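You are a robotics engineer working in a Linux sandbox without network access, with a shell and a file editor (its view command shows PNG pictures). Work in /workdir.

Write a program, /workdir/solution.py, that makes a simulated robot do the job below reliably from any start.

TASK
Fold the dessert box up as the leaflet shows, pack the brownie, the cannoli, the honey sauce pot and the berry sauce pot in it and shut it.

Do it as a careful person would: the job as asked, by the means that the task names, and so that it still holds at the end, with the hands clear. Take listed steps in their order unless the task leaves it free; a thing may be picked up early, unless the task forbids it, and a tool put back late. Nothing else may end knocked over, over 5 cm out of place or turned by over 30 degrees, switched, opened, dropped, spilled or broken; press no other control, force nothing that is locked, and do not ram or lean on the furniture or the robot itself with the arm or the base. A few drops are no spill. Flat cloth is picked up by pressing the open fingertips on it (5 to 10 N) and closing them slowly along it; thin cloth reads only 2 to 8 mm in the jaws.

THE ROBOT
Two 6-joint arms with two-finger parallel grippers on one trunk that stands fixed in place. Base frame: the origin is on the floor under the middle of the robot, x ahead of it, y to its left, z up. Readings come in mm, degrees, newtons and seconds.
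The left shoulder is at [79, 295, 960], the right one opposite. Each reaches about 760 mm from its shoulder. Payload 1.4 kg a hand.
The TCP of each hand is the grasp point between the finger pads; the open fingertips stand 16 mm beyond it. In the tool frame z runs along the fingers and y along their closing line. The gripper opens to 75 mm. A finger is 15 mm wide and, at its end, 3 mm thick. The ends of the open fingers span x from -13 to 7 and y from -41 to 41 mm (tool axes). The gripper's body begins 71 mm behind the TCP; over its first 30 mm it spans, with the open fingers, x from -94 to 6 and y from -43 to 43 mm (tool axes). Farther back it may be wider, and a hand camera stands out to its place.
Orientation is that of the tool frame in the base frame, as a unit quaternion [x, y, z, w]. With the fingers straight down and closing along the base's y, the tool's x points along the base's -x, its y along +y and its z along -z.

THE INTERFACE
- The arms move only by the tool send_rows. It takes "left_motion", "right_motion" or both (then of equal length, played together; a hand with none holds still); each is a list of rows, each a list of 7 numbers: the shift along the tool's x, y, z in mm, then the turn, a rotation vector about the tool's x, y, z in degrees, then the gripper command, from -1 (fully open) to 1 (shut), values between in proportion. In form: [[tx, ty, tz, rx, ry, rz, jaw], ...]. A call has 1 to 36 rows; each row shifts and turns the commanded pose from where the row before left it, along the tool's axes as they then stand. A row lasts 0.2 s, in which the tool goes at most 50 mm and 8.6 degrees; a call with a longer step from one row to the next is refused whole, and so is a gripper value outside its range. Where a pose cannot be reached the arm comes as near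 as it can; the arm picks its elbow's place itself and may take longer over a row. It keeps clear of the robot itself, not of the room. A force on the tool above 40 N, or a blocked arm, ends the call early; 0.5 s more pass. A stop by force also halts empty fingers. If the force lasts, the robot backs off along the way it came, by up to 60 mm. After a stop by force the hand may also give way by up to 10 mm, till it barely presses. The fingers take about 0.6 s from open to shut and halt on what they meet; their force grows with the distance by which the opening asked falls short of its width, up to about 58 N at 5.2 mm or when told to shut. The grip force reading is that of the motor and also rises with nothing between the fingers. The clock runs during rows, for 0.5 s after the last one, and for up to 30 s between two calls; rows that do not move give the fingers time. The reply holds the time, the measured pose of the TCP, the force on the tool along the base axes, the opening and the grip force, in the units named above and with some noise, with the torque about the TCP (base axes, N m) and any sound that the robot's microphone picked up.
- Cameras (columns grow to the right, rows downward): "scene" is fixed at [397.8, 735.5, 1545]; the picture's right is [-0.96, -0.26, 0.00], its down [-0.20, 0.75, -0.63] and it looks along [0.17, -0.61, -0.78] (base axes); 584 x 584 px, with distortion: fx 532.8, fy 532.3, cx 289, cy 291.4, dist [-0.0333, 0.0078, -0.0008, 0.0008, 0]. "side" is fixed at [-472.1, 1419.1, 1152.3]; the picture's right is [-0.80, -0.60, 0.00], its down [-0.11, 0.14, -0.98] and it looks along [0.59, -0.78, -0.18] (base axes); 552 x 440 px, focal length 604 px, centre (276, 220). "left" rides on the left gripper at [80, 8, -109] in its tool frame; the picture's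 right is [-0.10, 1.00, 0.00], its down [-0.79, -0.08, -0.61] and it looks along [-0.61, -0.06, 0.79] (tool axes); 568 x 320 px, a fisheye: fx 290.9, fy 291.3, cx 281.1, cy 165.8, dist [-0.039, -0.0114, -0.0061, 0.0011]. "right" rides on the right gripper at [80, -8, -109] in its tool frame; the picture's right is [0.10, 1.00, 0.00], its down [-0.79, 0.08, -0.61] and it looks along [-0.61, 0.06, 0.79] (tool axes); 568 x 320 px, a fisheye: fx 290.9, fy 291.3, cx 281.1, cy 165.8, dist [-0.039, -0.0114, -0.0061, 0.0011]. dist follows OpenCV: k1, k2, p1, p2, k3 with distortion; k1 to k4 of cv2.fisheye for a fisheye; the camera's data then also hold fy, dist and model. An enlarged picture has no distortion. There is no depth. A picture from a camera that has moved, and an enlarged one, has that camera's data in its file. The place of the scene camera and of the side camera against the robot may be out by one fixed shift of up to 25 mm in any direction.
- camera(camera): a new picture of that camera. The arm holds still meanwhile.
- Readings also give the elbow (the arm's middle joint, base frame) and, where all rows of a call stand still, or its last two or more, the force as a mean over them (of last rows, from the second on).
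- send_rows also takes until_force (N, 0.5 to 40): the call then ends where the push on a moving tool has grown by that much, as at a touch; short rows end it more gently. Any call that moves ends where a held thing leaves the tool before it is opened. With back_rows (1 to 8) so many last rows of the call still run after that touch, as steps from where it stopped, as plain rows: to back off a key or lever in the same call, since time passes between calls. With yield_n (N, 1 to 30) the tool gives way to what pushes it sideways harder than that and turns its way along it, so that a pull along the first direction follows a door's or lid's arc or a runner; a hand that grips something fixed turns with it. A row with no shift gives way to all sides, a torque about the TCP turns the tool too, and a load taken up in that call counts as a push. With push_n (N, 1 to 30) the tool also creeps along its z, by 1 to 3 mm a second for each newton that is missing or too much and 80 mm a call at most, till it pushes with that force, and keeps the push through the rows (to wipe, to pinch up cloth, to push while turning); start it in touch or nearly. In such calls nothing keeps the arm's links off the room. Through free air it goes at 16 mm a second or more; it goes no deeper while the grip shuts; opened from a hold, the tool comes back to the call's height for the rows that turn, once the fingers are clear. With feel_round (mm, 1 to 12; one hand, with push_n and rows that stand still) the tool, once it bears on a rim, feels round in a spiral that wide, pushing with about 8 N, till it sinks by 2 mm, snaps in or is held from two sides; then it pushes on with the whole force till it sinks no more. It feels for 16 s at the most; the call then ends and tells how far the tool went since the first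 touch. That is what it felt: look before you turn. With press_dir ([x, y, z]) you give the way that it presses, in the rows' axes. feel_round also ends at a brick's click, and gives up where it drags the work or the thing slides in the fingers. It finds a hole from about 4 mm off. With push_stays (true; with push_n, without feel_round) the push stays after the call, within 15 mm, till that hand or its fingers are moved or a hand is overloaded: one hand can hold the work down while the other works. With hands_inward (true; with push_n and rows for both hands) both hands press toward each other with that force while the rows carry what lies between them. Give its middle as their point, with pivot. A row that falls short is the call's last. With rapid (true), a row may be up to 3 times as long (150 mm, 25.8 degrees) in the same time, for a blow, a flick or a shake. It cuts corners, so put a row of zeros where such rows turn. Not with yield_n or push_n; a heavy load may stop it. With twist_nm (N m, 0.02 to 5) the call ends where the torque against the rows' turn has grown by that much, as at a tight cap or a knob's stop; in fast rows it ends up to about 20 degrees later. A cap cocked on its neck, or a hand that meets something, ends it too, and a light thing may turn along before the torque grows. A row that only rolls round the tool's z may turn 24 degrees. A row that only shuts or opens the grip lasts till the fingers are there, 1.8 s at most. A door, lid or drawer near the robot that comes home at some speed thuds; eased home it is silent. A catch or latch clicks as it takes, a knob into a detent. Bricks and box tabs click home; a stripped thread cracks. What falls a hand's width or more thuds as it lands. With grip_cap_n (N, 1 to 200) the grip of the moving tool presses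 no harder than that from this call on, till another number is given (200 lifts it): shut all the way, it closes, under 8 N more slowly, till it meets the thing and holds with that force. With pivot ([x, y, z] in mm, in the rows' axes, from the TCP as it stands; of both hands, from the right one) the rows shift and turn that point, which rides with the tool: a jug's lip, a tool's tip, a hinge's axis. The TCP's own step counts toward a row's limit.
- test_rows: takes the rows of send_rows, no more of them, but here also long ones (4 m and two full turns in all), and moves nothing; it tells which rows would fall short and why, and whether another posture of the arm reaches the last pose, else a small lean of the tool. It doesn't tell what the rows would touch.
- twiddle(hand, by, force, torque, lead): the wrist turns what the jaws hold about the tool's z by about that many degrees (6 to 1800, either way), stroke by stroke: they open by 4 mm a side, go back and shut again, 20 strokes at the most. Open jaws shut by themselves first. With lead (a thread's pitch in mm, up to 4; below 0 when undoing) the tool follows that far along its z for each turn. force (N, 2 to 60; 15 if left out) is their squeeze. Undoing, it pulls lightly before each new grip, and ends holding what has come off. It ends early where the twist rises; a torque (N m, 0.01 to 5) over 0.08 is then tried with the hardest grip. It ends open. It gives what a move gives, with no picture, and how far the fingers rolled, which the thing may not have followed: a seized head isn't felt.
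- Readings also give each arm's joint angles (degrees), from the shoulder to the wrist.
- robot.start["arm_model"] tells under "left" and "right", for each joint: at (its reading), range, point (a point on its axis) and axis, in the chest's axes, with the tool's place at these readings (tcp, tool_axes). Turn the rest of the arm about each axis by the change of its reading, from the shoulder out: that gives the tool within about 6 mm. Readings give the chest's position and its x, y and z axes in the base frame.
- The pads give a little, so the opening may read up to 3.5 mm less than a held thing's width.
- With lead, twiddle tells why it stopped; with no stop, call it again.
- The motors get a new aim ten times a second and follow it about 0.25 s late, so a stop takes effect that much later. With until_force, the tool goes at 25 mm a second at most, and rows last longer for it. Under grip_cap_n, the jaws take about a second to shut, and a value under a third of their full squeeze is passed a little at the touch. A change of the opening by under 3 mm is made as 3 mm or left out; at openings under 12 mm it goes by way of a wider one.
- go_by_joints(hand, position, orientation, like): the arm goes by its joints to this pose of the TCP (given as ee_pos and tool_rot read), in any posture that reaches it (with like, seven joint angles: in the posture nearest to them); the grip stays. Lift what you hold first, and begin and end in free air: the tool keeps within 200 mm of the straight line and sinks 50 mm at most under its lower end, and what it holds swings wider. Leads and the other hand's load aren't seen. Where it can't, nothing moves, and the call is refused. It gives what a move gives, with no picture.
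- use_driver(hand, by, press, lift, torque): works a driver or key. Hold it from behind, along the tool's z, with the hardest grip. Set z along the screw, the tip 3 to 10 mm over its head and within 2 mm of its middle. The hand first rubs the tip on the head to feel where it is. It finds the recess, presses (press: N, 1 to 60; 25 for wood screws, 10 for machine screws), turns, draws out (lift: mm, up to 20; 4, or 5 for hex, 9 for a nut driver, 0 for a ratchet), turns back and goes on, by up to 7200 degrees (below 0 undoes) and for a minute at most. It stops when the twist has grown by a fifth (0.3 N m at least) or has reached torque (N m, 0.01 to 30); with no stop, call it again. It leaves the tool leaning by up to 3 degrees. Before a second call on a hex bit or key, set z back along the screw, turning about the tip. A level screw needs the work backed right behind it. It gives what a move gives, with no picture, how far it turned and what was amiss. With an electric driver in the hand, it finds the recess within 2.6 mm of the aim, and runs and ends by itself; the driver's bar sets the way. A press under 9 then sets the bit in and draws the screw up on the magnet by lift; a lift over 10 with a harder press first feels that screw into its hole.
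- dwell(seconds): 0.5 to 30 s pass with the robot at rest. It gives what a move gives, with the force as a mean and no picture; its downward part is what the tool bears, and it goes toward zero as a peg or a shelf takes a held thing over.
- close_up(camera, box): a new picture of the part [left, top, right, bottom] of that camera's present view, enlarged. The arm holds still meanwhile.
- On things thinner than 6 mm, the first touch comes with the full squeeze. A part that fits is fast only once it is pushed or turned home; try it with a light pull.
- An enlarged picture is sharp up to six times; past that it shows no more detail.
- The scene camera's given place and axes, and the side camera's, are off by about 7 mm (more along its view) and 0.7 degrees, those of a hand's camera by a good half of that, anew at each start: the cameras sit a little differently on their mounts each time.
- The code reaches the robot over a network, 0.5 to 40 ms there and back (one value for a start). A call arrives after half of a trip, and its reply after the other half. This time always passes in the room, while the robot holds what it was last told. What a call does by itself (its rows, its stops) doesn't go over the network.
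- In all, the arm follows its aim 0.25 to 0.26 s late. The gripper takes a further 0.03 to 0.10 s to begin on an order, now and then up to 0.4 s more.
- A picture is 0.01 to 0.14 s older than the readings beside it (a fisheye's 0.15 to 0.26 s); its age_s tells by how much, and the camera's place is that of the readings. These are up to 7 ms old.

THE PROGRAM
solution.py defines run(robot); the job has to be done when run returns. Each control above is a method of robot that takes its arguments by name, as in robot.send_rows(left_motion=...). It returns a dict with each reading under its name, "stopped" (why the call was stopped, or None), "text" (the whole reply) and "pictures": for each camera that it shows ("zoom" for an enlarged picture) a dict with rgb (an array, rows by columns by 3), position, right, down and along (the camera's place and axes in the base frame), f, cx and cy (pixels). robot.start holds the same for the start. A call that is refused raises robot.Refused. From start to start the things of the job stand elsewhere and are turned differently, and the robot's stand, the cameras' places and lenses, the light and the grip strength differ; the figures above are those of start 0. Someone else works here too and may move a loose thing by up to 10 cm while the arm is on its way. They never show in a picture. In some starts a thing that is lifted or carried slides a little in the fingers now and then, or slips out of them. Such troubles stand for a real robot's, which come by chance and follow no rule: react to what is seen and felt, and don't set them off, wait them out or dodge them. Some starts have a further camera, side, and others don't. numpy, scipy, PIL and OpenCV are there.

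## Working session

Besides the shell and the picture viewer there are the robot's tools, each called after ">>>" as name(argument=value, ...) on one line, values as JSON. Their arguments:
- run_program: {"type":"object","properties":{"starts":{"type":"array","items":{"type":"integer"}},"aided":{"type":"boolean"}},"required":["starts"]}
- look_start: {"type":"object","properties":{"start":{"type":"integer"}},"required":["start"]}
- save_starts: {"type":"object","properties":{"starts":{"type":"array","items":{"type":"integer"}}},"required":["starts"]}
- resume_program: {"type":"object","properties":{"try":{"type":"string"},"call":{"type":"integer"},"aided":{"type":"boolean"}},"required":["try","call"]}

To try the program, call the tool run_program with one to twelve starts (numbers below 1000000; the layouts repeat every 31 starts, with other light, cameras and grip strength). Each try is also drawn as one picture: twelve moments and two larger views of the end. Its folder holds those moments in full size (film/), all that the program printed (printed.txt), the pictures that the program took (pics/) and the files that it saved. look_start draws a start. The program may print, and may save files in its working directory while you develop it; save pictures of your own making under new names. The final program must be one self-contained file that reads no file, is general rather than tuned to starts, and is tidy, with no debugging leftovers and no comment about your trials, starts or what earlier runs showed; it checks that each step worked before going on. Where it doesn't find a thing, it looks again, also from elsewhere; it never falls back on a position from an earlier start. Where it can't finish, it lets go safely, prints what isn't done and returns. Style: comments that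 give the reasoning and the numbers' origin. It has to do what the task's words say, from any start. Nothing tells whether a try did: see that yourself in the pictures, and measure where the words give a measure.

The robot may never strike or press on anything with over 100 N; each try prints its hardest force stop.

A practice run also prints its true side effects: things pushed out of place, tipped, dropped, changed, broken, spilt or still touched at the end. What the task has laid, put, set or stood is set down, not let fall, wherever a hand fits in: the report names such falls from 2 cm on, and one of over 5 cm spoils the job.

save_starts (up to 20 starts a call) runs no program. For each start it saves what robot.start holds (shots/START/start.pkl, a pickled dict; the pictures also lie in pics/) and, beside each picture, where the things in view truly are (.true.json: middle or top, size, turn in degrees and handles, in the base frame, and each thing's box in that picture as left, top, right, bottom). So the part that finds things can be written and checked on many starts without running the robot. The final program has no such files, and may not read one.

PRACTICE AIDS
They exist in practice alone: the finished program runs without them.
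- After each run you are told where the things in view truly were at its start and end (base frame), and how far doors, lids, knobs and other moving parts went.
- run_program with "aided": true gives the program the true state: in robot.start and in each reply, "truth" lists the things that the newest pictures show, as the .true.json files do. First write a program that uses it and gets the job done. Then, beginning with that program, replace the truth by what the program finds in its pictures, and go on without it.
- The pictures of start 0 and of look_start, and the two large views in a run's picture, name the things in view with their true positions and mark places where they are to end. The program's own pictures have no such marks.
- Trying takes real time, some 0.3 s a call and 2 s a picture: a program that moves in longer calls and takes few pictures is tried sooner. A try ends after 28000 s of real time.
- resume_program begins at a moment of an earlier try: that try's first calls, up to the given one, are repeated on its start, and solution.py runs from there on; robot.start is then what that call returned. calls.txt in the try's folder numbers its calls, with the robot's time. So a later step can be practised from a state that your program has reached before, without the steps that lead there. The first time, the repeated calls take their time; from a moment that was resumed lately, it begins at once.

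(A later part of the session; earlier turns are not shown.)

>>> run_program(starts=[146,128,138,126,132,134,135,137,139,140,142,144], aided=false)

```text
start 146: the program ran to its end; ended at 1131 s after 611 calls; force stops 1, the hardest at 40 N; side effects: none; picture: runs/076_start146/film.png
truly, at the start (base frame, mm): dessert box middle [455.0, 334.0, 741.0], turned -84.0 degrees; brownie middle [573.0, -41.0, 762.0], turned -94.0 degrees; dessert box inside top [459.0, 334.0, 743.0], turned -84.0 degrees; cannoli middle [647.0, -25.0, 763.0], turned -82.0 degrees; honey sauce pot middle [495.0, -11.0, 762.0], turned -86.0 degrees; berry sauce pot middle [435.0, -71.0, 762.0], turned -86.0 degrees; dessert box right front ear middle [375.0, 195.0, 741.0], turned to -0.0 degrees (shut 90.0, open 0.0); dessert box front wall middle [360.0, 323.0, 741.0], turned to 0.0 degrees (shut 90.0, open 0.0); dessert box right outer wall middle [470.0, 198.0, 741.0], turned to 0.0 degrees (shut 90.0, open 0.0); dessert box right wall top middle [474.0, 163.0, 741.0], turned to 0.0 degrees (shut 90.0, open 0.0); dessert box right inner wall middle [478.0, 128.0, 741.0], turned to 0.0 degrees (shut 90.0, open 0.0); dessert box right back ear middle [564.0, 216.0, 741.0], turned to 0.0 degrees (shut 90.0, open 0.0); dessert box left front ear middle [347.0, 451.0, 741.0], turned to -0.0 degrees (shut 90.0, open 0.0); dessert box back wall middle [552.0, 344.0, 741.0], turned to -0.0 degrees (shut 90.0, open 0.0); dessert box left outer wall middle [441.0, 469.0, 741.0], turned to 0.0 degrees (shut 90.0, open 0.0); dessert box left wall top middle [437.0, 504.0, 741.0], turned to 0.0 degrees (shut 90.0, open 0.0)
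truly, at the end (base frame, mm): dessert box middle [414.0, 235.0, 741.0], turned -128.0 degrees; brownie middle [460.0, 258.0, 753.0], turned -122.0 degrees; dessert box inside top [417.0, 232.0, 743.0], turned -128.0 degrees; cannoli middle [422.0, 171.0, 754.0], turned -133.0 degrees; honey sauce pot middle [414.0, 289.0, 753.0], turned -155.0 degrees; berry sauce pot middle [382.0, 222.0, 753.0], turned -155.0 degrees; dessert box front wall middle [363.0, 274.0, 774.0], turned to 89.4 degrees (shut 90.0, open 0.0); dessert box tuck flap middle [366.0, 272.0, 773.0], turned to 88.1 degrees (shut 90.0, open 0.0); dessert box left front ear middle [447.0, 336.0, 773.0], turned to 89.6 degrees (shut 90.0, open 0.0); dessert box left wall top middle [476.0, 314.0, 806.0], turned to 92.7 degrees (shut 90.0, open 0.0); dessert box lid middle [415.0, 234.0, 804.0], turned to 91.5 degrees (shut 90.0, open 0.0); dessert box left lid wing middle [468.0, 303.0, 780.0], turned to 102.3 degrees (shut 90.0, open 0.0); dessert box left inner wall middle [473.0, 311.0, 774.0], turned to 86.7 degrees (shut 90.0, open 0.0); dessert box left outer wall middle [478.0, 317.0, 774.0], turned to 89.6 degrees (shut 90.0, open 0.0); dessert box right front ear middle [325.0, 178.0, 773.0], turned to 89.6 degrees (shut 90.0, open 0.0); dessert box right wall top middle [353.0, 156.0, 806.0], turned to 91.2 degrees (shut 90.0, open 0.0)
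truly, parts that move: dessert box right front ear turns from 90 (shut) to 0 (open) degrees: -0 at the start, -4.9 to 155.8 on the way, 89.6 at the end; dessert box front wall turns from 90 (shut) to 0 (open) degrees: 0 at the start, 0 to 112.1 on the way, 89.4 at the end; dessert box right outer wall turns from 90 (shut) to 0 (open) degrees: 0 at the start, -0.8 to 90.5 on the way, 89.6 at the end; dessert box right wall top turns from 90 (shut) to 0 (open) degrees: 0 at the start, -0.1 to 93.9 on the way, 91.2 at the end; dessert box right inner wall turns from 90 (shut) to 0 (open) degrees: 0 at the start, 0 to 115.5 on the way, 88.1 at the end; dessert box right back ear turns from 90 (shut) to 0 (open) degrees: 0 at the start, -66.7 to 158.4 on the way, 89.6 at the end; dessert box left front ear turns from 90 (shut) to 0 (open) degrees: -0 at the start, -0 to 160.3 on the way, 89.6 at the end; dessert box back wall turns from 90 (shut) to 0 (open) degrees: -0 at the start, -0.6 to 158.9 on the way, 90.6 at the end

start 128: the program ran to its end; ended at 1171 s after 678 calls; force stops 1, the hardest at 40 N; side effects: none; picture: runs/076_start128/film.png
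truly, at the start (base frame, mm): dessert box middle [353.0, 314.0, 741.0], turned -82.0 degrees; brownie middle [476.0, -63.0, 762.0], turned -101.0 degrees; dessert box inside top [357.0, 315.0, 743.0], turned -82.0 degrees; cannoli middle [551.0, -56.0, 763.0], turned -89.0 degrees; honey sauce pot middle [402.0, -24.0, 762.0], turned -93.0 degrees; berry sauce pot middle [335.0, -76.0, 762.0], turned -93.0 degrees; dessert box right outer wall middle [371.0, 179.0, 741.0], turned to 0.0 degrees (shut 90.0, open 0.0); dessert box right front ear middle [276.0, 174.0, 741.0], turned to -0.0 degrees (shut 90.0, open 0.0); dessert box right wall top middle [376.0, 144.0, 741.0], turned to 0.0 degrees (shut 90.0, open 0.0); dessert box front wall middle [257.0, 301.0, 741.0], turned to 0.0 degrees (shut 90.0, open 0.0); dessert box right inner wall middle [381.0, 109.0, 741.0], turned to 0.0 degrees (shut 90.0, open 0.0); dessert box right back ear middle [465.0, 200.0, 741.0], turned to 0.0 degrees (shut 90.0, open 0.0); dessert box back wall middle [449.0, 327.0, 741.0], turned to -0.0 degrees (shut 90.0, open 0.0); dessert box left front ear middle [241.0, 428.0, 741.0], turned to -0.0 degrees (shut 90.0, open 0.0); dessert box left outer wall middle [334.0, 449.0, 741.0], turned to 0.0 degrees (shut 90.0, open 0.0); dessert box right lid wing middle [559.0, 225.0, 741.0], turned to 0.0 degrees (shut 90.0, open 0.0)
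truly, at the end (base frame, mm): dessert box middle [424.0, 160.0, 741.0], turned -107.0 degrees; brownie middle [459.0, 189.0, 753.0], turned -109.0 degrees; dessert box inside top [428.0, 159.0, 743.0], turned -107.0 degrees; cannoli middle [450.0, 116.0, 754.0], turned -99.0 degrees; honey sauce pot middle [401.0, 214.0, 753.0], turned -143.0 degrees; berry sauce pot middle [397.0, 139.0, 753.0], turned -142.0 degrees; dessert box left front ear middle [418.0, 267.0, 773.0], turned to 89.6 degrees (shut 90.0, open 0.0); dessert box left wall top middle [453.0, 256.0, 806.0], turned to 93.6 degrees (shut 90.0, open 0.0); dessert box left lid wing middle [448.0, 244.0, 791.0], turned to 102.3 degrees (shut 90.0, open 0.0); dessert box left outer wall middle [454.0, 260.0, 774.0], turned to 89.6 degrees (shut 90.0, open 0.0); dessert box left inner wall middle [452.0, 253.0, 774.0], turned to 85.8 degrees (shut 90.0, open 0.0); dessert box tuck flap middle [366.0, 178.0, 794.0], turned to 95.0 degrees (shut 90.0, open 0.0); dessert box front wall middle [362.0, 179.0, 774.0], turned to 89.3 degrees (shut 90.0, open 0.0); dessert box left back ear middle [487.0, 246.0, 773.0], turned to 89.6 degrees (shut 90.0, open 0.0); dessert box lid middle [427.0, 160.0, 815.0], turned to 83.1 degrees (shut 90.0, open 0.0); dessert box back wall middle [486.0, 142.0, 774.0], turned to 89.3 degrees (shut 90.0, open 0.0)
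truly, parts that move: dessert box right outer wall turns from 90 (shut) to 0 (open) degrees: 0 at the start, -1.9 to 90.4 on the way, 89.6 at the end; dessert box right front ear turns from 90 (shut) to 0 (open) degrees: -0 at the start, -0 to 149.7 on the way, 89.6 at the end; dessert box right wall top turns from 90 (shut) to 0 (open) degrees: 0 at the start, -0.1 to 92.3 on the way, 90 at the end; dessert box front wall turns from 90 (shut) to 0 (open) degrees: 0 at the start, 0 to 114.1 on the way, 89.3 at the end; dessert box right inner wall turns from 90 (shut) to 0 (open) degrees: 0 at the start, 0 to 114 on the way, 89.4 at the end; dessert box right back ear turns from 90 (shut) to 0 (open) degrees: 0 at the start, -78.1 to 156.2 on the way, 89.6 at the end; dessert box back wall turns from 90 (shut) to 0 (open) degrees: -0 at the start, -0 to 162.2 on the way, 89.3 at the end; dessert box left front ear turns from 90 (shut) to 0 (open) degrees: -0 at the start, -3.8 to 143.9 on the way, 89.6 at the end

start 138: the program ran to its end; ended at 1086 s after 598 calls; force stops 0; side effects: none; picture: runs/076_start138/film.png
truly, at the start (base frame, mm): dessert box middle [472.0, 198.0, 741.0], turned -87.0 degrees; brownie middle [507.0, -161.0, 762.0], turned 66.0 degrees; dessert box inside top [476.0, 198.0, 743.0], turned -87.0 degrees; cannoli middle [432.0, -151.0, 763.0], turned 78.0 degrees; honey sauce pot middle [570.0, -215.0, 762.0], turned 74.0 degrees; berry sauce pot middle [647.0, -180.0, 762.0], turned 74.0 degrees; dessert box right front ear middle [383.0, 65.0, 741.0], turned to -0.0 degrees (shut 90.0, open 0.0); dessert box front wall middle [376.0, 194.0, 741.0], turned to 0.0 degrees (shut 90.0, open 0.0);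 dessert box right outer wall middle [479.0, 62.0, 741.0], turned to 0.0 degrees (shut 90.0, open 0.0); dessert box right wall top middle [480.0, 27.0, 741.0], turned to 0.0 degrees (shut 90.0, open 0.0); dessert box right inner wall middle [482.0, -9.0, 741.0], turned to 0.0 degrees (shut 90.0, open 0.0); dessert box left front ear middle [370.0, 322.0, 741.0], turned to -0.0 degrees (shut 90.0, open 0.0); dessert box right back ear middle [573.0, 74.0, 741.0], turned to 0.0 degrees (shut 90.0, open 0.0); dessert box left outer wall middle [465.0, 334.0, 741.0], turned to 0.0 degrees (shut 90.0, open 0.0); dessert box back wall middle [568.0, 203.0, 741.0], turned to -0.0 degrees (shut 90.0, open 0.0); dessert box left wall top middle [463.0, 370.0, 741.0], turned to 0.0 degrees (shut 90.0, open 0.0)
truly, at the end (base frame, mm): dessert box middle [390.0, 138.0, 741.0], turned -115.0 degrees; brownie middle [428.0, 164.0, 753.0], turned 64.0 degrees; dessert box inside top [393.0, 136.0, 743.0], turned -115.0 degrees; cannoli middle [410.0, 92.0, 754.0], turned 70.0 degrees; honey sauce pot middle [374.0, 196.0, 753.0], turned 38.0 degrees; berry sauce pot middle [344.0, 120.0, 753.0], turned 41.0 degrees; dessert box left front ear middle [400.0, 243.0, 773.0], turned to 89.6 degrees (shut 90.0, open 0.0); dessert box left wall top middle [432.0, 229.0, 806.0], turned to 92.1 degrees (shut 90.0, open 0.0); dessert box left lid wing middle [424.0, 218.0, 792.0], turned to 102.3 degrees (shut 90.0, open 0.0); dessert box left outer wall middle [433.0, 232.0, 774.0], turned to 89.6 degrees (shut 90.0, open 0.0); dessert box left inner wall middle [430.0, 225.0, 774.0], turned to 87.2 degrees (shut 90.0, open 0.0); dessert box tuck flap middle [335.0, 163.0, 794.0],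 turned to 96.8 degrees (shut 90.0, open 0.0); dessert box front wall middle [332.0, 164.0, 774.0], turned to 89.8 degrees (shut 90.0, open 0.0); dessert box left back ear middle [463.0, 214.0, 772.0], turned to 89.6 degrees (shut 90.0, open 0.0); dessert box lid middle [391.0, 137.0, 815.0], turned to 81.7 degrees (shut 90.0, open 0.0); dessert box back wall middle [448.0, 111.0, 774.0], turned to 90.5 degrees (shut 90.0, open 0.0)
truly, parts that move: dessert box right front ear turns from 90 (shut) to 0 (open) degrees: -0 at the start, -0 to 148.8 on the way, 89.6 at the end; dessert box front wall turns from 90 (shut) to 0 (open) degrees: 0 at the start, 0 to 109.2 on the way, 89.8 at the end; dessert box right outer wall turns from 90 (shut) to 0 (open) degrees: 0 at the start, 0 to 90.4 on the way, 89.6 at the end; dessert box right wall top turns from 90 (shut) to 0 (open) degrees: 0 at the start, -0.1 to 98.9 on the way, 91.7 at the end; dessert box right inner wall turns from 90 (shut) to 0 (open) degrees: 0 at the start, 0 to 112.6 on the way, 87.7 at the end; dessert box left front ear turns from 90 (shut) to 0 (open) degrees: -0 at the start, -0 to 159.4 on the way, 89.6 at the end; dessert box right back ear turns from 90 (shut) to 0 (open) degrees: 0 at the start, -76 to 158.3 on the way, 89.6 at the end; dessert box left outer wall turns from 90 (shut) to 0 (open) degrees: 0 at the start, -0.4 to 90.5 on the way, 89.6 at the end

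start 126: the program ran to its end; ended at 1003 s after 591 calls; force stops 0; side effects: none; picture: runs/076_start126/film.png
truly, at the start (base frame, mm): dessert box middle [376.0, 270.0, 741.0], turned -54.0 degrees; brownie middle [468.0, -131.0, 762.0], turned -89.0 degrees; dessert box inside top [379.0, 273.0, 743.0], turned -54.0 degrees; cannoli middle [541.0, -110.0, 763.0], turned -77.0 degrees; honey sauce pot middle [389.0, -107.0, 762.0], turned -81.0 degrees; berry sauce pot middle [333.0, -171.0, 762.0], turned -81.0 degrees; dessert box front wall middle [298.0, 214.0, 741.0], turned to 0.0 degrees (shut 90.0, open 0.0); dessert box right front ear middle [373.0, 110.0, 741.0], turned to -0.0 degrees (shut 90.0, open 0.0); dessert box right outer wall middle [455.0, 160.0, 741.0], turned to 0.0 degrees (shut 90.0, open 0.0); dessert box left front ear middle [224.0, 320.0, 741.0], turned to -0.0 degrees (shut 90.0, open 0.0); dessert box right wall top middle [476.0, 131.0, 741.0], turned to 0.0 degrees (shut 90.0, open 0.0); dessert box back wall middle [455.0, 327.0, 741.0], turned to -0.0 degrees (shut 90.0, open 0.0); dessert box left outer wall middle [297.0, 381.0, 741.0], turned to 0.0 degrees (shut 90.0, open 0.0); dessert box right back ear middle [528.0, 221.0, 741.0], turned to 0.0 degrees (shut 90.0, open 0.0); dessert box right inner wall middle [497.0, 102.0, 741.0], turned to 0.0 degrees (shut 90.0, open 0.0); dessert box left wall top middle [276.0, 410.0, 741.0], turned to 0.0 degrees (shut 90.0, open 0.0)
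truly, at the end (base frame, mm): dessert box middle [441.0, 140.0, 741.0], turned -110.0 degrees; brownie middle [484.0, 165.0, 753.0], turned -109.0 degrees; dessert box inside top [445.0, 139.0, 743.0], turned -110.0 degrees; cannoli middle [464.0, 91.0, 754.0], turned -110.0 degrees; honey sauce pot middle [424.0, 186.0, 753.0], turned -160.0 degrees; berry sauce pot middle [408.0, 113.0, 753.0], turned -123.0 degrees; dessert box left front ear middle [441.0, 246.0, 773.0], turned to 89.6 degrees (shut 90.0, open 0.0); dessert box left wall top middle [475.0, 235.0, 806.0], turned to 93.3 degrees (shut 90.0, open 0.0); dessert box left outer wall middle [476.0, 238.0, 774.0], turned to 89.6 degrees (shut 90.0, open 0.0); dessert box left inner wall middle [473.0, 231.0, 774.0], turned to 86.0 degrees (shut 90.0, open 0.0); dessert box left lid wing middle [471.0, 222.0, 780.0], turned to 102.3 degrees (shut 90.0, open 0.0); dessert box front wall middle [380.0, 162.0, 774.0], turned to 89.3 degrees (shut 90.0, open 0.0); dessert box tuck flap middle [383.0, 161.0, 773.0], turned to 88.1 degrees (shut 90.0, open 0.0); dessert box left back ear middle [507.0, 223.0, 772.0], turned to 89.6 degrees (shut 90.0, open 0.0); dessert box lid middle [442.0, 140.0, 804.0], turned to 91.5 degrees (shut 90.0, open 0.0); dessert board middle [432.0, -126.0, 746.0], turned -81.0 degrees
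truly, parts that move: dessert box front wall turns from 90 (shut) to 0 (open) degrees: 0 at the start, 0 to 110.7 on the way, 89.3 at the end; dessert box right front ear turns from 90 (shut) to 0 (open) degrees: -0 at the start, -0 to 137.6 on the way, 89.6 at the end; dessert box right outer wall turns from 90 (shut) to 0 (open) degrees: 0 at the start, -0.2 to 90.4 on the way, 89.6 at the end; dessert box left front ear turns from 90 (shut) to 0 (open) degrees: -0 at the start, -0.3 to 143.6 on the way, 89.6 at the end; dessert box right wall top turns from 90 (shut) to 0 (open) degrees: 0 at the start, -0.5 to 93 on the way, 90.8 at the end; dessert box back wall turns from 90 (shut) to 0 (open) degrees: -0 at the start, -0 to 162.3 on the way, 90.6 at the end; dessert box left outer wall turns from 90 (shut) to 0 (open) degrees: 0 at the start, 0 to 90.4 on the way, 89.6 at the end; dessert box right back ear turns from 90 (shut) to 0 (open) degrees: 0 at the start, -78.4 to 163.5 on the way, 89.6 at the end

start 132: the program ran to its end; ended at 902 s after 532 calls; force stops 0; side effects: none; picture: runs/076_start132/film.png
truly, at the start (base frame, mm): dessert box middle [343.0, 141.0, 741.0], turned -61.0 degrees; brownie middle [426.0, -225.0, 762.0], turned -104.0 degrees; dessert box inside top [346.0, 143.0, 743.0], turned -61.0 degrees; cannoli middle [501.0, -223.0, 763.0], turned -92.0 degrees; honey sauce pot middle [355.0, -182.0, 762.0], turned -96.0 degrees; berry sauce pot middle [284.0, -230.0, 762.0], turned -96.0 degrees; dessert box front wall middle [259.0, 94.0, 741.0], turned to 0.0 degrees (shut 90.0, open 0.0); dessert box right front ear middle [322.0, -18.0, 741.0], turned to -0.0 degrees (shut 90.0, open 0.0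); dessert box right outer wall middle [409.0, 22.0, 741.0], turned to 0.0 degrees (shut 90.0, open 0.0); dessert box right wall top middle [426.0, -9.0, 741.0], turned to 0.0 degrees (shut 90.0, open 0.0); dessert box left front ear middle [197.0, 207.0, 741.0], turned to -0.0 degrees (shut 90.0, open 0.0); dessert board middle [392.0, -212.0, 746.0], turned -96.0 degrees; dessert box right inner wall middle [443.0, -40.0, 741.0], turned to 0.0 degrees (shut 90.0, open 0.0); dessert box back wall middle [427.0, 188.0, 741.0], turned to -0.0 degrees (shut 90.0, open 0.0); dessert box left outer wall middle [277.0, 260.0, 741.0], turned to 0.0 degrees (shut 90.0, open 0.0); dessert box right back ear middle [489.0, 75.0, 741.0], turned to 0.0 degrees (shut 90.0, open 0.0)
truly, at the end (base frame, mm): dessert box middle [436.0, 112.0, 741.0], turned -113.0 degrees; brownie middle [482.0, 139.0, 753.0], turned -112.0 degrees; dessert box inside top [440.0, 110.0, 743.0], turned -113.0 degrees; cannoli middle [458.0, 63.0, 754.0], turned -110.0 degrees; honey sauce pot middle [424.0, 156.0, 753.0], turned -142.0 degrees; berry sauce pot middle [398.0, 89.0, 753.0], turned 164.0 degrees; dessert box left front ear middle [443.0, 218.0, 773.0], turned to 89.6 degrees (shut 90.0, open 0.0); dessert board middle [392.0, -212.0, 746.0], turned -96.0 degrees; dessert box left wall top middle [475.0, 204.0, 806.0], turned to 92.5 degrees (shut 90.0, open 0.0); dessert box left outer wall middle [477.0, 207.0, 774.0], turned to 89.6 degrees (shut 90.0, open 0.0); dessert box left inner wall middle [474.0, 201.0, 774.0], turned to 86.9 degrees (shut 90.0, open 0.0); dessert box left lid wing middle [471.0, 192.0, 780.0], turned to 102.3 degrees (shut 90.0, open 0.0); dessert box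 front wall middle [377.0, 137.0, 774.0], turned to 89.3 degrees (shut 90.0, open 0.0); dessert box tuck flap middle [380.0, 136.0, 773.0], turned to 88.1 degrees (shut 90.0, open 0.0); dessert box left back ear middle [508.0, 190.0, 772.0], turned to 89.6 degrees (shut 90.0, open 0.0); dessert box lid middle [437.0, 112.0, 804.0], turned to 91.5 degrees (shut 90.0, open 0.0)
truly, parts that move: dessert box front wall turns from 90 (shut) to 0 (open) degrees: 0 at the start, 0 to 117.9 on the way, 89.3 at the end; dessert box right front ear turns from 90 (shut) to 0 (open) degrees: -0 at the start, -0 to 151.5 on the way, 89.6 at the end; dessert box right outer wall turns from 90 (shut) to 0 (open) degrees: 0 at the start, -0.1 to 90.4 on the way, 89.6 at the end; dessert box right wall top turns from 90 (shut) to 0 (open) degrees: 0 at the start, -0.4 to 93.6 on the way, 91.7 at the end; dessert box left front ear turns from 90 (shut) to 0 (open) degrees: -0 at the start, -0 to 145.3 on the way, 89.6 at the end; dessert box right inner wall turns from 90 (shut) to 0 (open) degrees: 0 at the start, 0 to 117.1 on the way, 87.7 at the end; dessert box back wall turns from 90 (shut) to 0 (open) degrees: -0 at the start, -0.1 to 160.7 on the way, 90.6 at the end; dessert box left outer wall turns from 90 (shut) to 0 (open) degrees: 0 at the start, 0 to 90.4 on the way, 89.6 at the end

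start 134: the program ran to its end; ended at 916 s after 548 calls; force stops 0; side effects: none; picture: runs/076_start134/film.png
truly, at the start (base frame, mm): dessert box middle [329.0, 201.0, 741.0], turned -62.0 degrees; brownie middle [420.0, -233.0, 762.0], turned -105.0 degrees; dessert box inside top [332.0, 202.0, 743.0], turned -62.0 degrees; cannoli middle [495.0, -232.0, 763.0], turned -93.0 degrees; honey sauce pot middle [349.0, -189.0, 762.0], turned -97.0 degrees; berry sauce pot middle [278.0, -236.0, 762.0], turned -97.0 degrees; dessert board middle [386.0, -219.0, 746.0], turned -97.0 degrees; dessert box front wall middle [244.0, 155.0, 741.0], turned to 0.0 degrees (shut 90.0, open 0.0); dessert box right front ear middle [306.0, 42.0, 741.0], turned to -0.0 degrees (shut 90.0, open 0.0); dessert box right outer wall middle [393.0, 81.0, 741.0], turned to 0.0 degrees (shut 90.0, open 0.0); dessert box right inner wall middle [427.0, 18.0, 741.0], turned to 0.0 degrees (shut 90.0, open 0.0); dessert box right wall top middle [410.0, 49.0, 741.0], turned to 0.0 degrees (shut 90.0, open 0.0); dessert box left front ear middle [184.0, 269.0, 741.0], turned to -0.0 degrees (shut 90.0, open 0.0); dessert box back wall middle [414.0, 246.0, 741.0], turned to -0.0 degrees (shut 90.0, open 0.0); dessert box right back ear middle [474.0, 132.0, 741.0], turned to 0.0 degrees (shut 90.0, open 0.0); dessert box left outer wall middle [264.0, 320.0, 741.0], turned to 0.0 degrees (shut 90.0, open 0.0)
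truly, at the end (base frame, mm): dessert box middle [431.0, 116.0, 741.0], turned -112.0 degrees; brownie middle [469.0, 146.0, 753.0], turned -109.0 degrees; dessert box inside top [435.0, 115.0, 743.0], turned -112.0 degrees; cannoli middle [454.0, 70.0, 754.0], turned -112.0 degrees; honey sauce pot middle [414.0, 170.0, 753.0], turned -138.0 degrees; berry sauce pot middle [397.0, 101.0, 753.0], turned 166.0 degrees; dessert board middle [386.0, -219.0, 746.0], turned -97.0 degrees; dessert box left front ear middle [435.0, 223.0, 773.0], turned to 89.6 degrees (shut 90.0, open 0.0); dessert box left wall top middle [468.0, 209.0, 806.0], turned to 92.2 degrees (shut 90.0, open 0.0); dessert box left outer wall middle [470.0, 213.0, 774.0], turned to 89.6 degrees (shut 90.0, open 0.0); dessert box left inner wall middle [467.0, 206.0, 774.0], turned to 87.2 degrees (shut 90.0, open 0.0); dessert box left lid wing middle [464.0, 197.0, 780.0], turned to 102.3 degrees (shut 90.0, open 0.0); dessert box front wall middle [371.0, 140.0, 774.0], turned to 89.4 degrees (shut 90.0, open 0.0); dessert box tuck flap middle [374.0, 139.0, 773.0], turned to 88.1 degrees (shut 90.0, open 0.0); dessert box left back ear middle [501.0, 196.0, 772.0], turned to 89.6 degrees (shut 90.0, open 0.0); dessert box lid middle [432.0, 116.0, 804.0], turned to 91.5 degrees (shut 90.0, open 0.0)
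truly, parts that move: dessert box front wall turns from 90 (shut) to 0 (open) degrees: 0 at the start, 0 to 115.4 on the way, 89.4 at the end; dessert box right front ear turns from 90 (shut) to 0 (open) degrees: -0 at the start, -0 to 149.1 on the way, 89.6 at the end; dessert box right outer wall turns from 90 (shut) to 0 (open) degrees: 0 at the start, -0.8 to 90.5 on the way, 89.6 at the end; dessert box right inner wall turns from 90 (shut) to 0 (open) degrees: 0 at the start, 0 to 117.6 on the way, 88.9 at the end; dessert box right wall top turns from 90 (shut) to 0 (open) degrees: 0 at the start, -0.4 to 93 on the way, 90.5 at the end; dessert box left front ear turns from 90 (shut) to 0 (open) degrees: -0 at the start, -1 to 156.7 on the way, 89.6 at the end; dessert box back wall turns from 90 (shut) to 0 (open) degrees: -0 at the start, -0.1 to 161.7 on the way, 90.6 at the end; dessert box right back ear turns from 90 (shut) to 0 (open) degrees: 0 at the start, -76.3 to 164.3 on the way, 89.6 at the end

start 135: the program ran to its end; ended at 1112 s after 656 calls; force stops 0; side effects: none; picture: runs/076_start135/film.png
truly, at the start (base frame, mm): dessert box middle [443.0, 226.0, 741.0], turned -82.0 degrees; brownie middle [457.0, -248.0, 762.0], turned 135.0 degrees; dessert box inside top [447.0, 226.0, 743.0], turned -82.0 degrees; cannoli middle [420.0, -314.0, 763.0], turned 147.0 degrees; honey sauce pot middle [531.0, -210.0, 762.0], turned 143.0 degrees; berry sauce pot middle [527.0, -125.0, 762.0], turned 143.0 degrees; dessert box right front ear middle [367.0, 85.0, 741.0], turned to -0.0 degrees (shut 90.0, open 0.0); dessert box front wall middle [347.0, 212.0, 741.0], turned to 0.0 degrees (shut 90.0, open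 0.0); dessert box right outer wall middle [462.0, 91.0, 741.0], turned to 0.0 degrees (shut 90.0, open 0.0); dessert box right wall top middle [467.0, 56.0, 741.0], turned to 0.0 degrees (shut 90.0, open 0.0); dessert box right inner wall middle [472.0, 21.0, 741.0], turned to 0.0 degrees (shut 90.0, open 0.0); dessert box left front ear middle [330.0, 339.0, 741.0], turned to -0.0 degrees (shut 90.0, open 0.0); dessert box right back ear middle [555.0, 112.0, 741.0], turned to 0.0 degrees (shut 90.0, open 0.0); dessert box back wall middle [538.0, 240.0, 741.0], turned to -0.0 degrees (shut 90.0, open 0.0); dessert box left outer wall middle [423.0, 360.0, 741.0], turned to 0.0 degrees (shut 90.0, open 0.0); dessert box left wall top middle [418.0, 396.0, 741.0], turned to 0.0 degrees (shut 90.0, open 0.0)
truly, at the end (base frame, mm): dessert box middle [314.0, 178.0, 741.0], turned -122.0 degrees; brownie middle [353.0, 199.0, 753.0], turned 55.0 degrees; dessert box inside top [317.0, 176.0, 743.0], turned -122.0 degrees; cannoli middle [323.0, 124.0, 754.0], turned -116.0 degrees; honey sauce pot middle [298.0, 226.0, 753.0], turned 108.0 degrees; berry sauce pot middle [266.0, 164.0, 753.0], turned 95.0 degrees; dessert box left front ear middle [337.0, 282.0, 773.0], turned to 89.6 degrees (shut 90.0, open 0.0); dessert box left wall top middle [368.0, 263.0, 806.0], turned to 92.4 degrees (shut 90.0, open 0.0); dessert box left lid wing middle [357.0, 254.0, 797.0], turned to 101.9 degrees (shut 90.0, open 0.0); dessert box left outer wall middle [369.0, 266.0, 774.0], turned to 89.6 degrees (shut 90.0, open 0.0); dessert box tuck flap middle [263.0, 211.0, 803.0], turned to 99.9 degrees (shut 90.0, open 0.0); dessert box left inner wall middle [366.0, 260.0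, 774.0], turned to 87.0 degrees (shut 90.0, open 0.0); dessert box front wall middle [260.0, 213.0, 774.0], turned to 89.2 degrees (shut 90.0, open 0.0); dessert box lid middle [315.0, 178.0, 820.0], turned to 76.7 degrees (shut 90.0, open 0.0); dessert box left back ear middle [397.0, 245.0, 772.0], turned to 89.6 degrees (shut 90.0, open 0.0); dessert board middle [487.0, -226.0, 746.0], turned 143.0 degrees
truly, parts that move: dessert box right front ear turns from 90 (shut) to 0 (open) degrees: -0 at the start, -0 to 143.9 on the way, 89.6 at the end; dessert box front wall turns from 90 (shut) to 0 (open) degrees: 0 at the start, 0 to 120.9 on the way, 89.2 at the end; dessert box right outer wall turns from 90 (shut) to 0 (open) degrees: 0 at the start, -0.1 to 90.4 on the way, 89.6 at the end; dessert box right wall top turns from 90 (shut) to 0 (open) degrees: 0 at the start, -0.4 to 92.8 on the way, 90.2 at the end; dessert box right inner wall turns from 90 (shut) to 0 (open) degrees: 0 at the start, 0 to 115 on the way, 89.2 at the end; dessert box left front ear turns from 90 (shut) to 0 (open) degrees: -0 at the start, -2.3 to 169.9 on the way, 89.6 at the end; dessert box right back ear turns from 90 (shut) to 0 (open) degrees: 0 at the start, -77.9 to 164 on the way, 89.6 at the end; dessert box back wall turns from 90 (shut) to 0 (open) degrees: -0 at the start, -0.2 to 162.2 on the way, 91.2 at the end

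start 137: the program ran to its end; ended at 1048 s after 616 calls; force stops 0; side effects: none; picture: runs/076_start137/film.png
truly, at the start (base frame, mm): dessert box middle [395.0, 214.0, 741.0], turned -92.0 degrees; brownie middle [525.0, -168.0, 762.0], turned -94.0 degrees; dessert box inside top [399.0, 214.0, 743.0], turned -92.0 degrees; cannoli middle [599.0, -153.0, 763.0], turned -82.0 degrees; honey sauce pot middle [447.0, -139.0, 762.0], turned -86.0 degrees; berry sauce pot middle [387.0, -198.0, 762.0], turned -86.0 degrees; dessert box right front ear middle [296.0, 89.0, 741.0], turned to 0.0 degrees (shut 90.0, open 0.0); dessert box front wall middle [299.0, 218.0, 741.0], turned to 0.0 degrees (shut 90.0, open 0.0); dessert box right outer wall middle [391.0, 78.0, 741.0], turned to 0.0 degrees (shut 90.0, open 0.0); dessert box right wall top middle [389.0, 43.0, 741.0], turned to 0.0 degrees (shut 90.0, open 0.0); dessert box right inner wall middle [388.0, 7.0, 741.0], turned to 0.0 degrees (shut 90.0, open 0.0); dessert box left front ear middle [304.0, 346.0, 741.0], turned to 0.0 degrees (shut 90.0, open 0.0); dessert box right back ear middle [486.0, 83.0, 741.0], turned to 0.0 degrees (shut 90.0, open 0.0); dessert box back wall middle [492.0, 211.0, 741.0], turned to -0.0 degrees (shut 90.0, open 0.0); dessert box left outer wall middle [400.0, 350.0, 741.0], turned to 0.0 degrees (shut 90.0, open 0.0); dessert box left wall top middle [401.0, 386.0, 741.0], turned to 0.0 degrees (shut 90.0, open 0.0)
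truly, at the end (base frame, mm): dessert box middle [407.0, 73.0, 741.0], turned -87.0 degrees; brownie middle [435.0, 112.0, 753.0], turned -176.0 degrees; dessert box inside top [411.0, 73.0, 743.0], turned -87.0 degrees; cannoli middle [445.0, 38.0, 754.0], turned -85.0 degrees; honey sauce pot middle [375.0, 107.0, 753.0], turned -106.0 degrees; berry sauce pot middle [391.0, 37.0, 753.0], turned -101.0 degrees; dessert box left wall top middle [402.0, 173.0, 806.0], turned to 92.2 degrees (shut 90.0, open 0.0); dessert box left front ear middle [366.0, 171.0, 773.0], turned to 89.6 degrees (shut 90.0, open 0.0); dessert box left outer wall middle [401.0, 176.0, 774.0], turned to 89.6 degrees (shut 90.0, open 0.0); dessert box left inner wall middle [402.0, 169.0, 774.0], turned to 87.2 degrees (shut 90.0, open 0.0); dessert box left lid wing middle [403.0, 160.0, 780.0], turned to 102.2 degrees (shut 90.0, open 0.0); dessert box left back ear middle [436.0, 175.0, 772.0], turned to 89.6 degrees (shut 90.0, open 0.0); dessert board middle [489.0, -161.0, 746.0], turned -86.0 degrees; dessert box lid middle [408.0, 73.0, 804.0], turned to 91.5 degrees (shut 90.0, open 0.0); dessert box front wall middle [343.0, 70.0, 774.0], turned to 89.3 degrees (shut 90.0, open 0.0); dessert box tuck flap middle [346.0, 70.0, 773.0], turned to 88.1 degrees (shut 90.0, open 0.0)
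truly, parts that move: dessert box right front ear turns from 90 (shut) to 0 (open) degrees: 0 at the start, 0 to 138.4 on the way, 89.6 at the end; dessert box front wall turns from 90 (shut) to 0 (open) degrees: 0 at the start, 0 to 109.7 on the way, 89.3 at the end; dessert box right outer wall turns from 90 (shut) to 0 (open) degrees: 0 at the start, -0.4 to 90.4 on the way, 89.6 at the end; dessert box right wall top turns from 90 (shut) to 0 (open) degrees: 0 at the start, -0.2 to 93.3 on the way, 91.9 at the end; dessert box right inner wall turns from 90 (shut) to 0 (open) degrees: 0 at the start, 0 to 112.3 on the way, 87.5 at the end; dessert box left front ear turns from 90 (shut) to 0 (open) degrees: 0 at the start, -2.2 to 145.2 on the way, 89.6 at the end; dessert box right back ear turns from 90 (shut) to 0 (open) degrees: 0 at the start, -76.4 to 160.3 on the way, 89.6 at the end; dessert box back wall turns from 90 (shut) to 0 (open) degrees: -0 at the start, -0 to 161.8 on the way, 90.6 at the end

start 139: the program ran to its end; ended at 891 s after 521 calls; force stops 0; side effects: none; picture: runs/076_start139/film.png
truly, at the start (base frame, mm): dessert box middle [374.0, 199.0, 741.0], turned -89.0 degrees; brownie middle [401.0, -317.0, 762.0], turned -161.0 degrees; dessert box inside top [378.0, 199.0, 743.0], turned -89.0 degrees; cannoli middle [443.0, -379.0, 763.0], turned -149.0 degrees; honey sauce pot middle [398.0, -234.0, 762.0], turned -153.0 degrees; berry sauce pot middle [320.0, -201.0, 762.0], turned -153.0 degrees; dessert box right front ear middle [281.0, 69.0, 741.0], turned to -0.0 degrees (shut 90.0, open 0.0); dessert box right outer wall middle [376.0, 63.0, 741.0], turned to 0.0 degrees (shut 90.0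, open 0.0); dessert box right wall top middle [376.0, 27.0, 741.0], turned to 0.0 degrees (shut 90.0, open 0.0); dessert board middle [394.0, -281.0, 746.0], turned -153.0 degrees; dessert box right inner wall middle [377.0, -8.0, 741.0], turned to 0.0 degrees (shut 90.0, open 0.0); dessert box front wall middle [278.0, 198.0, 741.0], turned to 0.0 degrees (shut 90.0, open 0.0); dessert box right back ear middle [471.0, 71.0, 741.0], turned to 0.0 degrees (shut 90.0, open 0.0); dessert box back wall middle [471.0, 200.0, 741.0], turned to -0.0 degrees (shut 90.0, open 0.0); dessert box right lid wing middle [568.0, 85.0, 741.0], turned to 0.0 degrees (shut 90.0, open 0.0); dessert box left front ear middle [278.0, 327.0, 741.0], turned to -0.0 degrees (shut 90.0, open 0.0)
truly, at the end (base frame, mm): dessert box middle [419.0, 114.0, 741.0], turned -111.0 degrees; brownie middle [449.0, 141.0, 753.0], turned 160.0 degrees; dessert box inside top [423.0, 112.0, 743.0], turned -111.0 degrees; cannoli middle [442.0, 70.0, 756.0], turned -111.0 degrees; honey sauce pot middle [402.0, 159.0, 753.0], turned 175.0 degrees; berry sauce pot middle [378.0, 95.0, 753.0], turned 177.0 degrees; dessert board middle [394.0, -281.0, 746.0], turned -153.0 degrees; dessert box left front ear middle [421.0, 220.0, 773.0], turned to 89.6 degrees (shut 90.0, open 0.0); dessert box left wall top middle [455.0, 207.0, 806.0], turned to 92.7 degrees (shut 90.0, open 0.0); dessert box left outer wall middle [456.0, 210.0, 774.0], turned to 89.6 degrees (shut 90.0, open 0.0); dessert box left inner wall middle [453.0, 204.0, 774.0], turned to 86.6 degrees (shut 90.0, open 0.0); dessert box left lid wing middle [450.0, 195.0, 780.0], turned to 102.2 degrees (shut 90.0, open 0.0); dessert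 box front wall middle [359.0, 136.0, 774.0], turned to 89.4 degrees (shut 90.0, open 0.0); dessert box tuck flap middle [362.0, 135.0, 773.0], turned to 88.1 degrees (shut 90.0, open 0.0); dessert box left back ear middle [487.0, 195.0, 772.0], turned to 89.6 degrees (shut 90.0, open 0.0); dessert box lid middle [420.0, 113.0, 804.0], turned to 91.5 degrees (shut 90.0, open 0.0)
truly, parts that move: dessert box right front ear turns from 90 (shut) to 0 (open) degrees: -0 at the start, -0 to 143.6 on the way, 89.6 at the end; dessert box right outer wall turns from 90 (shut) to 0 (open) degrees: 0 at the start, -0.1 to 90.4 on the way, 89.6 at the end; dessert box right wall top turns from 90 (shut) to 0 (open) degrees: 0 at the start, -0.4 to 93.2 on the way, 91.4 at the end; dessert box right inner wall turns from 90 (shut) to 0 (open) degrees: 0 at the start, -0.1 to 119.3 on the way, 88 at the end; dessert box front wall turns from 90 (shut) to 0 (open) degrees: 0 at the start, 0 to 113.5 on the way, 89.4 at the end; dessert box right back ear turns from 90 (shut) to 0 (open) degrees: 0 at the start, -77.4 to 164.5 on the way, 89.6 at the end; dessert box back wall turns from 90 (shut) to 0 (open) degrees: -0 at the start, -0.1 to 162 on the way, 90.6 at the end; dessert box right lid wing turns from 90 (shut) to 0 (open) degrees: 0 at the start, 0 to 172 on the way, 102.3 at the end

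start 140: the program ran to its end; ended at 1021 s after 631 calls; force stops 0; side effects: none; picture: runs/076_start140/film.png
truly, at the start (base frame, mm): dessert box middle [450.0, 202.0, 741.0], turned -102.0 degrees; brownie middle [493.0, -176.0, 762.0], turned 27.0 degrees; dessert box inside top [454.0, 201.0, 743.0], turned -102.0 degrees; cannoli middle [442.0, -120.0, 763.0], turned 39.0 degrees; honey sauce pot middle [507.0, -257.0, 762.0], turned 35.0 degrees; berry sauce pot middle [590.0, -279.0, 762.0], turned 35.0 degrees; dessert box right front ear middle [331.0, 95.0, 741.0], turned to -0.0 degrees (shut 90.0, open 0.0); dessert box right outer wall middle [423.0, 68.0, 741.0], turned to 0.0 degrees (shut 90.0, open 0.0); dessert box right wall top middle [416.0, 33.0, 741.0], turned to 0.0 degrees (shut 90.0, open 0.0); dessert box front wall middle [356.0, 221.0, 741.0], turned to 0.0 degrees (shut 90.0, open 0.0); dessert box right inner wall middle [409.0, -1.0, 741.0], turned to 0.0 degrees (shut 90.0, open 0.0); dessert box right back ear middle [518.0, 57.0, 741.0], turned to 0.0 degrees (shut 90.0, open 0.0); dessert box back wall middle [545.0, 182.0, 741.0], turned to -0.0 degrees (shut 90.0, open 0.0); dessert box left front ear middle [382.0, 347.0, 741.0], turned to -0.0 degrees (shut 90.0, open 0.0); dessert box left outer wall middle [477.0, 335.0, 741.0], turned to 0.0 degrees (shut 90.0, open 0.0); dessert box right lid wing middle [615.0, 49.0, 741.0], turned to 0.0 degrees (shut 90.0, open 0.0)
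truly, at the end (base frame, mm): dessert box middle [324.0, 163.0, 741.0], turned -109.0 degrees; brownie middle [366.0, 196.0, 753.0], turned -23.0 degrees; dessert box inside top [327.0, 162.0, 743.0], turned -109.0 degrees; cannoli middle [351.0, 102.0, 754.0], turned 67.0 degrees; honey sauce pot middle [311.0, 225.0, 753.0], turned 12.0 degrees; berry sauce pot middle [280.0, 136.0, 753.0], turned 21.0 degrees; dessert box left wall top middle [357.0, 258.0, 806.0], turned to 92.1 degrees (shut 90.0, open 0.0); dessert box left front ear middle [323.0, 270.0, 773.0], turned to 89.6 degrees (shut 90.0, open 0.0); dessert box left lid wing middle [348.0, 247.0, 798.0], turned to 102.1 degrees (shut 90.0, open 0.0); dessert box left outer wall middle [358.0, 261.0, 774.0], turned to 89.6 degrees (shut 90.0, open 0.0); dessert box left inner wall middle [355.0, 254.0, 774.0], turned to 87.3 degrees (shut 90.0, open 0.0); dessert box left back ear middle [389.0, 246.0, 772.0], turned to 89.6 degrees (shut 90.0, open 0.0); dessert box tuck flap middle [267.0, 183.0, 805.0], turned to 100.2 degrees (shut 90.0, open 0.0); dessert box lid middle [325.0, 163.0, 820.0], turned to 75.9 degrees (shut 90.0, open 0.0); dessert box front wall middle [263.0, 184.0, 774.0], turned to 89.1 degrees (shut 90.0, open 0.0); dessert box back wall middle [383.0, 143.0, 774.0], turned to 91.2 degrees (shut 90.0, open 0.0)
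truly, parts that move: dessert box right front ear turns from 90 (shut) to 0 (open) degrees: -0 at the start, -0 to 153.1 on the way, 89.6 at the end; dessert box right outer wall turns from 90 (shut) to 0 (open) degrees: 0 at the start, -0.6 to 90.4 on the way, 89.6 at the end; dessert box right wall top turns from 90 (shut) to 0 (open) degrees: 0 at the start, -0.4 to 93.5 on the way, 91.3 at the end; dessert box front wall turns from 90 (shut) to 0 (open) degrees: 0 at the start, 0 to 113.1 on the way, 89.1 at the end; dessert box right inner wall turns from 90 (shut) to 0 (open) degrees: 0 at the start, 0 to 115.6 on the way, 88.1 at the end; dessert box right back ear turns from 90 (shut) to 0 (open) degrees: 0 at the start, -76.8 to 166.6 on the way, 89.6 at the end; dessert box back wall turns from 90 (shut) to 0 (open) degrees: -0 at the start, -0.1 to 161.9 on the way, 91.2 at the end; dessert box left front ear turns from 90 (shut) to 0 (open) degrees: -0 at the start, -0.3 to 145.4 on the way, 89.6 at the end

start 142: the program ran to its end; ended at 1010 s after 597 calls; force stops 0; side effects: none; picture: runs/076_start142/film.png
truly, at the start (base frame, mm): dessert box middle [426.0, 179.0, 741.0], turned -53.0 degrees; brownie middle [412.0, -257.0, 762.0], turned 54.0 degrees; dessert box inside top [429.0, 181.0, 743.0], turned -53.0 degrees; cannoli middle [341.0, -231.0, 763.0], turned 66.0 degrees; honey sauce pot middle [462.0, -323.0, 762.0], turned 62.0 degrees; berry sauce pot middle [545.0, -305.0, 762.0], turned 62.0 degrees; dessert box front wall middle [350.0, 121.0, 741.0], turned to 0.0 degrees (shut 90.0, open 0.0); dessert box right front ear middle [429.0, 19.0, 741.0], turned to -0.0 degrees (shut 90.0, open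 0.0); dessert box left front ear middle [272.0, 223.0, 741.0], turned to -0.0 degrees (shut 90.0, open 0.0); dessert box right outer wall middle [509.0, 71.0, 741.0], turned to 0.0 degrees (shut 90.0, open 0.0); dessert box right wall top middle [531.0, 42.0, 741.0], turned to 0.0 degrees (shut 90.0, open 0.0); dessert box left outer wall middle [344.0, 287.0, 741.0], turned to 0.0 degrees (shut 90.0, open 0.0); dessert box right inner wall middle [552.0, 14.0, 741.0], turned to 0.0 degrees (shut 90.0, open 0.0); dessert box left wall top middle [322.0, 316.0, 741.0], turned to 0.0 degrees (shut 90.0, open 0.0); dessert box left inner wall middle [301.0, 344.0, 741.0], turned to 0.0 degrees (shut 90.0, open 0.0); dessert box back wall middle [503.0, 238.0, 741.0], turned to -0.0 degrees (shut 90.0, open 0.0)
truly, at the end (base frame, mm): dessert box middle [338.0, 145.0, 741.0], turned -113.0 degrees; brownie middle [381.0, 172.0, 753.0], turned 71.0 degrees; dessert box inside top [342.0, 143.0, 743.0], turned -113.0 degrees; cannoli middle [360.0, 97.0, 754.0], turned 72.0 degrees; honey sauce pot middle [328.0, 197.0, 753.0], turned 41.0 degrees; berry sauce pot middle [296.0, 122.0, 753.0], turned 44.0 degrees; dessert box left front ear middle [343.0, 251.0, 773.0], turned to 89.6 degrees (shut 90.0, open 0.0); dessert box left wall top middle [377.0, 237.0, 806.0], turned to 92.6 degrees (shut 90.0, open 0.0); dessert box left lid wing middle [368.0, 227.0, 796.0], turned to 102.1 degrees (shut 90.0, open 0.0); dessert box left outer wall middle [378.0, 240.0, 774.0], turned to 89.6 degrees (shut 90.0, open 0.0); dessert box left inner wall middle [375.0, 234.0, 774.0], turned to 86.8 degrees (shut 90.0, open 0.0); dessert board middle [439.0, -282.0, 746.0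], turned 62.0 degrees; dessert box tuck flap middle [282.0, 168.0, 802.0], turned to 99.2 degrees (shut 90.0, open 0.0); dessert box left back ear middle [409.0, 224.0, 772.0], turned to 89.6 degrees (shut 90.0, open 0.0); dessert box front wall middle [278.0, 170.0, 774.0], turned to 88.8 degrees (shut 90.0, open 0.0); dessert box lid middle [339.0, 144.0, 819.0], turned to 77.5 degrees (shut 90.0, open 0.0)
truly, parts that move: dessert box front wall turns from 90 (shut) to 0 (open) degrees: 0 at the start, 0 to 110 on the way, 88.8 at the end; dessert box right front ear turns from 90 (shut) to 0 (open) degrees: -0 at the start, -0 to 139.8 on the way, 89.6 at the end; dessert box left front ear turns from 90 (shut) to 0 (open) degrees: -0 at the start, -4.2 to 172 on the way, 89.6 at the end; dessert box right outer wall turns from 90 (shut) to 0 (open) degrees: 0 at the start, -0.1 to 90.4 on the way, 89.6 at the end; dessert box right wall top turns from 90 (shut) to 0 (open) degrees: 0 at the start, -0.3 to 93 on the way, 90.6 at the end; dessert box left outer wall turns from 90 (shut) to 0 (open) degrees: 0 at the start, 0 to 90.7 on the way, 89.6 at the end; dessert box right inner wall turns from 90 (shut) to 0 (open) degrees: 0 at the start, 0 to 118.7 on the way, 88.8 at the end; dessert box left wall top turns from 90 (shut) to 0 (open) degrees: 0 at the start, -0.1 to 96.3 on the way, 92.6 at the end

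start 144: the program ran to its end; ended at 944 s after 535 calls; force stops 0; side effects: none; picture: runs/076_start144/film.png
truly, at the start (base frame, mm): dessert box middle [439.0, 201.0, 741.0], turned -100.0 degrees; brownie middle [525.0, -116.0, 762.0], turned -55.0 degrees; dessert box inside top [443.0, 200.0, 743.0], turned -100.0 degrees; cannoli middle [573.0, -57.0, 763.0], turned -43.0 degrees; honey sauce pot middle [447.0, -142.0, 762.0], turned -47.0 degrees; berry sauce pot middle [437.0, -227.0, 762.0], turned -47.0 degrees; dessert box right front ear middle [324.0, 90.0, 741.0], turned to -0.0 degrees (shut 90.0, open 0.0); dessert box front wall middle [345.0, 217.0, 741.0], turned to 0.0 degrees (shut 90.0, open 0.0); dessert box right outer wall middle [416.0, 67.0, 741.0], turned to 0.0 degrees (shut 90.0, open 0.0); dessert box right wall top middle [410.0, 31.0, 741.0], turned to 0.0 degrees (shut 90.0, open 0.0); dessert box right inner wall middle [404.0, -3.0, 741.0], turned to 0.0 degrees (shut 90.0, open 0.0); dessert box right back ear middle [511.0, 58.0, 741.0], turned to 0.0 degrees (shut 90.0, open 0.0); dessert box left front ear middle [368.0, 344.0, 741.0], turned to -0.0 degrees (shut 90.0, open 0.0); dessert box back wall middle [535.0, 184.0, 741.0], turned to -0.0 degrees (shut 90.0, open 0.0); dessert box left outer wall middle [463.0, 335.0, 741.0], turned to 0.0 degrees (shut 90.0, open 0.0); dessert box left wall top middle [469.0, 370.0, 741.0], turned to 0.0 degrees (shut 90.0, open 0.0)
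truly, at the end (base frame, mm): dessert box middle [420.0, 113.0, 741.0], turned -115.0 degrees; brownie middle [470.0, 137.0, 753.0], turned -114.0 degrees; dessert box inside top [424.0, 112.0, 743.0], turned -115.0 degrees; cannoli middle [442.0, 63.0, 754.0], turned -114.0 degrees; honey sauce pot middle [410.0, 161.0, 753.0], turned -94.0 degrees; berry sauce pot middle [383.0, 94.0, 753.0], turned -81.0 degrees; dessert box left front ear middle [430.0, 219.0, 773.0], turned to 89.6 degrees (shut 90.0, open 0.0); dessert box left wall top middle [463.0, 204.0, 806.0], turned to 93.2 degrees (shut 90.0, open 0.0); dessert box left outer wall middle [464.0, 207.0, 774.0], turned to 89.6 degrees (shut 90.0, open 0.0); dessert box left inner wall middle [461.0, 201.0, 774.0], turned to 86.1 degrees (shut 90.0, open 0.0); dessert box left lid wing middle [458.0, 192.0, 780.0], turned to 102.3 degrees (shut 90.0, open 0.0); dessert box front wall middle [362.0, 141.0, 774.0], turned to 89.3 degrees (shut 90.0, open 0.0); dessert box tuck flap middle [365.0, 139.0, 773.0], turned to 88.1 degrees (shut 90.0, open 0.0); dessert box left back ear middle [494.0, 189.0, 772.0], turned to 89.6 degrees (shut 90.0, open 0.0); dessert box lid middle [421.0, 113.0, 804.0], turned to 91.5 degrees (shut 90.0, open 0.0); dessert board middle [493.0, -133.0, 746.0], turned -47.0 degrees
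truly, parts that move: dessert box right front ear turns from 90 (shut) to 0 (open) degrees: -0 at the start, -0 to 140.3 on the way, 89.6 at the end; dessert box front wall turns from 90 (shut) to 0 (open) degrees: 0 at the start, 0 to 113.6 on the way, 89.3 at the end; dessert box right outer wall turns from 90 (shut) to 0 (open) degrees: 0 at the start, -4.7 to 90.4 on the way, 89.6 at the end; dessert box right wall top turns from 90 (shut) to 0 (open) degrees: 0 at the start, -0.1 to 93.4 on the way, 91.3 at the end; dessert box right inner wall turns from 90 (shut) to 0 (open) degrees: 0 at the start, 0 to 112.6 on the way, 88.1 at the end; dessert box right back ear turns from 90 (shut) to 0 (open) degrees: 0 at the start, -77.7 to 157.9 on the way, 89.6 at the end; dessert box left front ear turns from 90 (shut) to 0 (open) degrees: -0 at the start, -1.6 to 144.3 on the way, 89.6 at the end; dessert box back wall turns from 90 (shut) to 0 (open) degrees: -0 at the start, -0.1 to 162.2 on the way, 90.6 at the end
```

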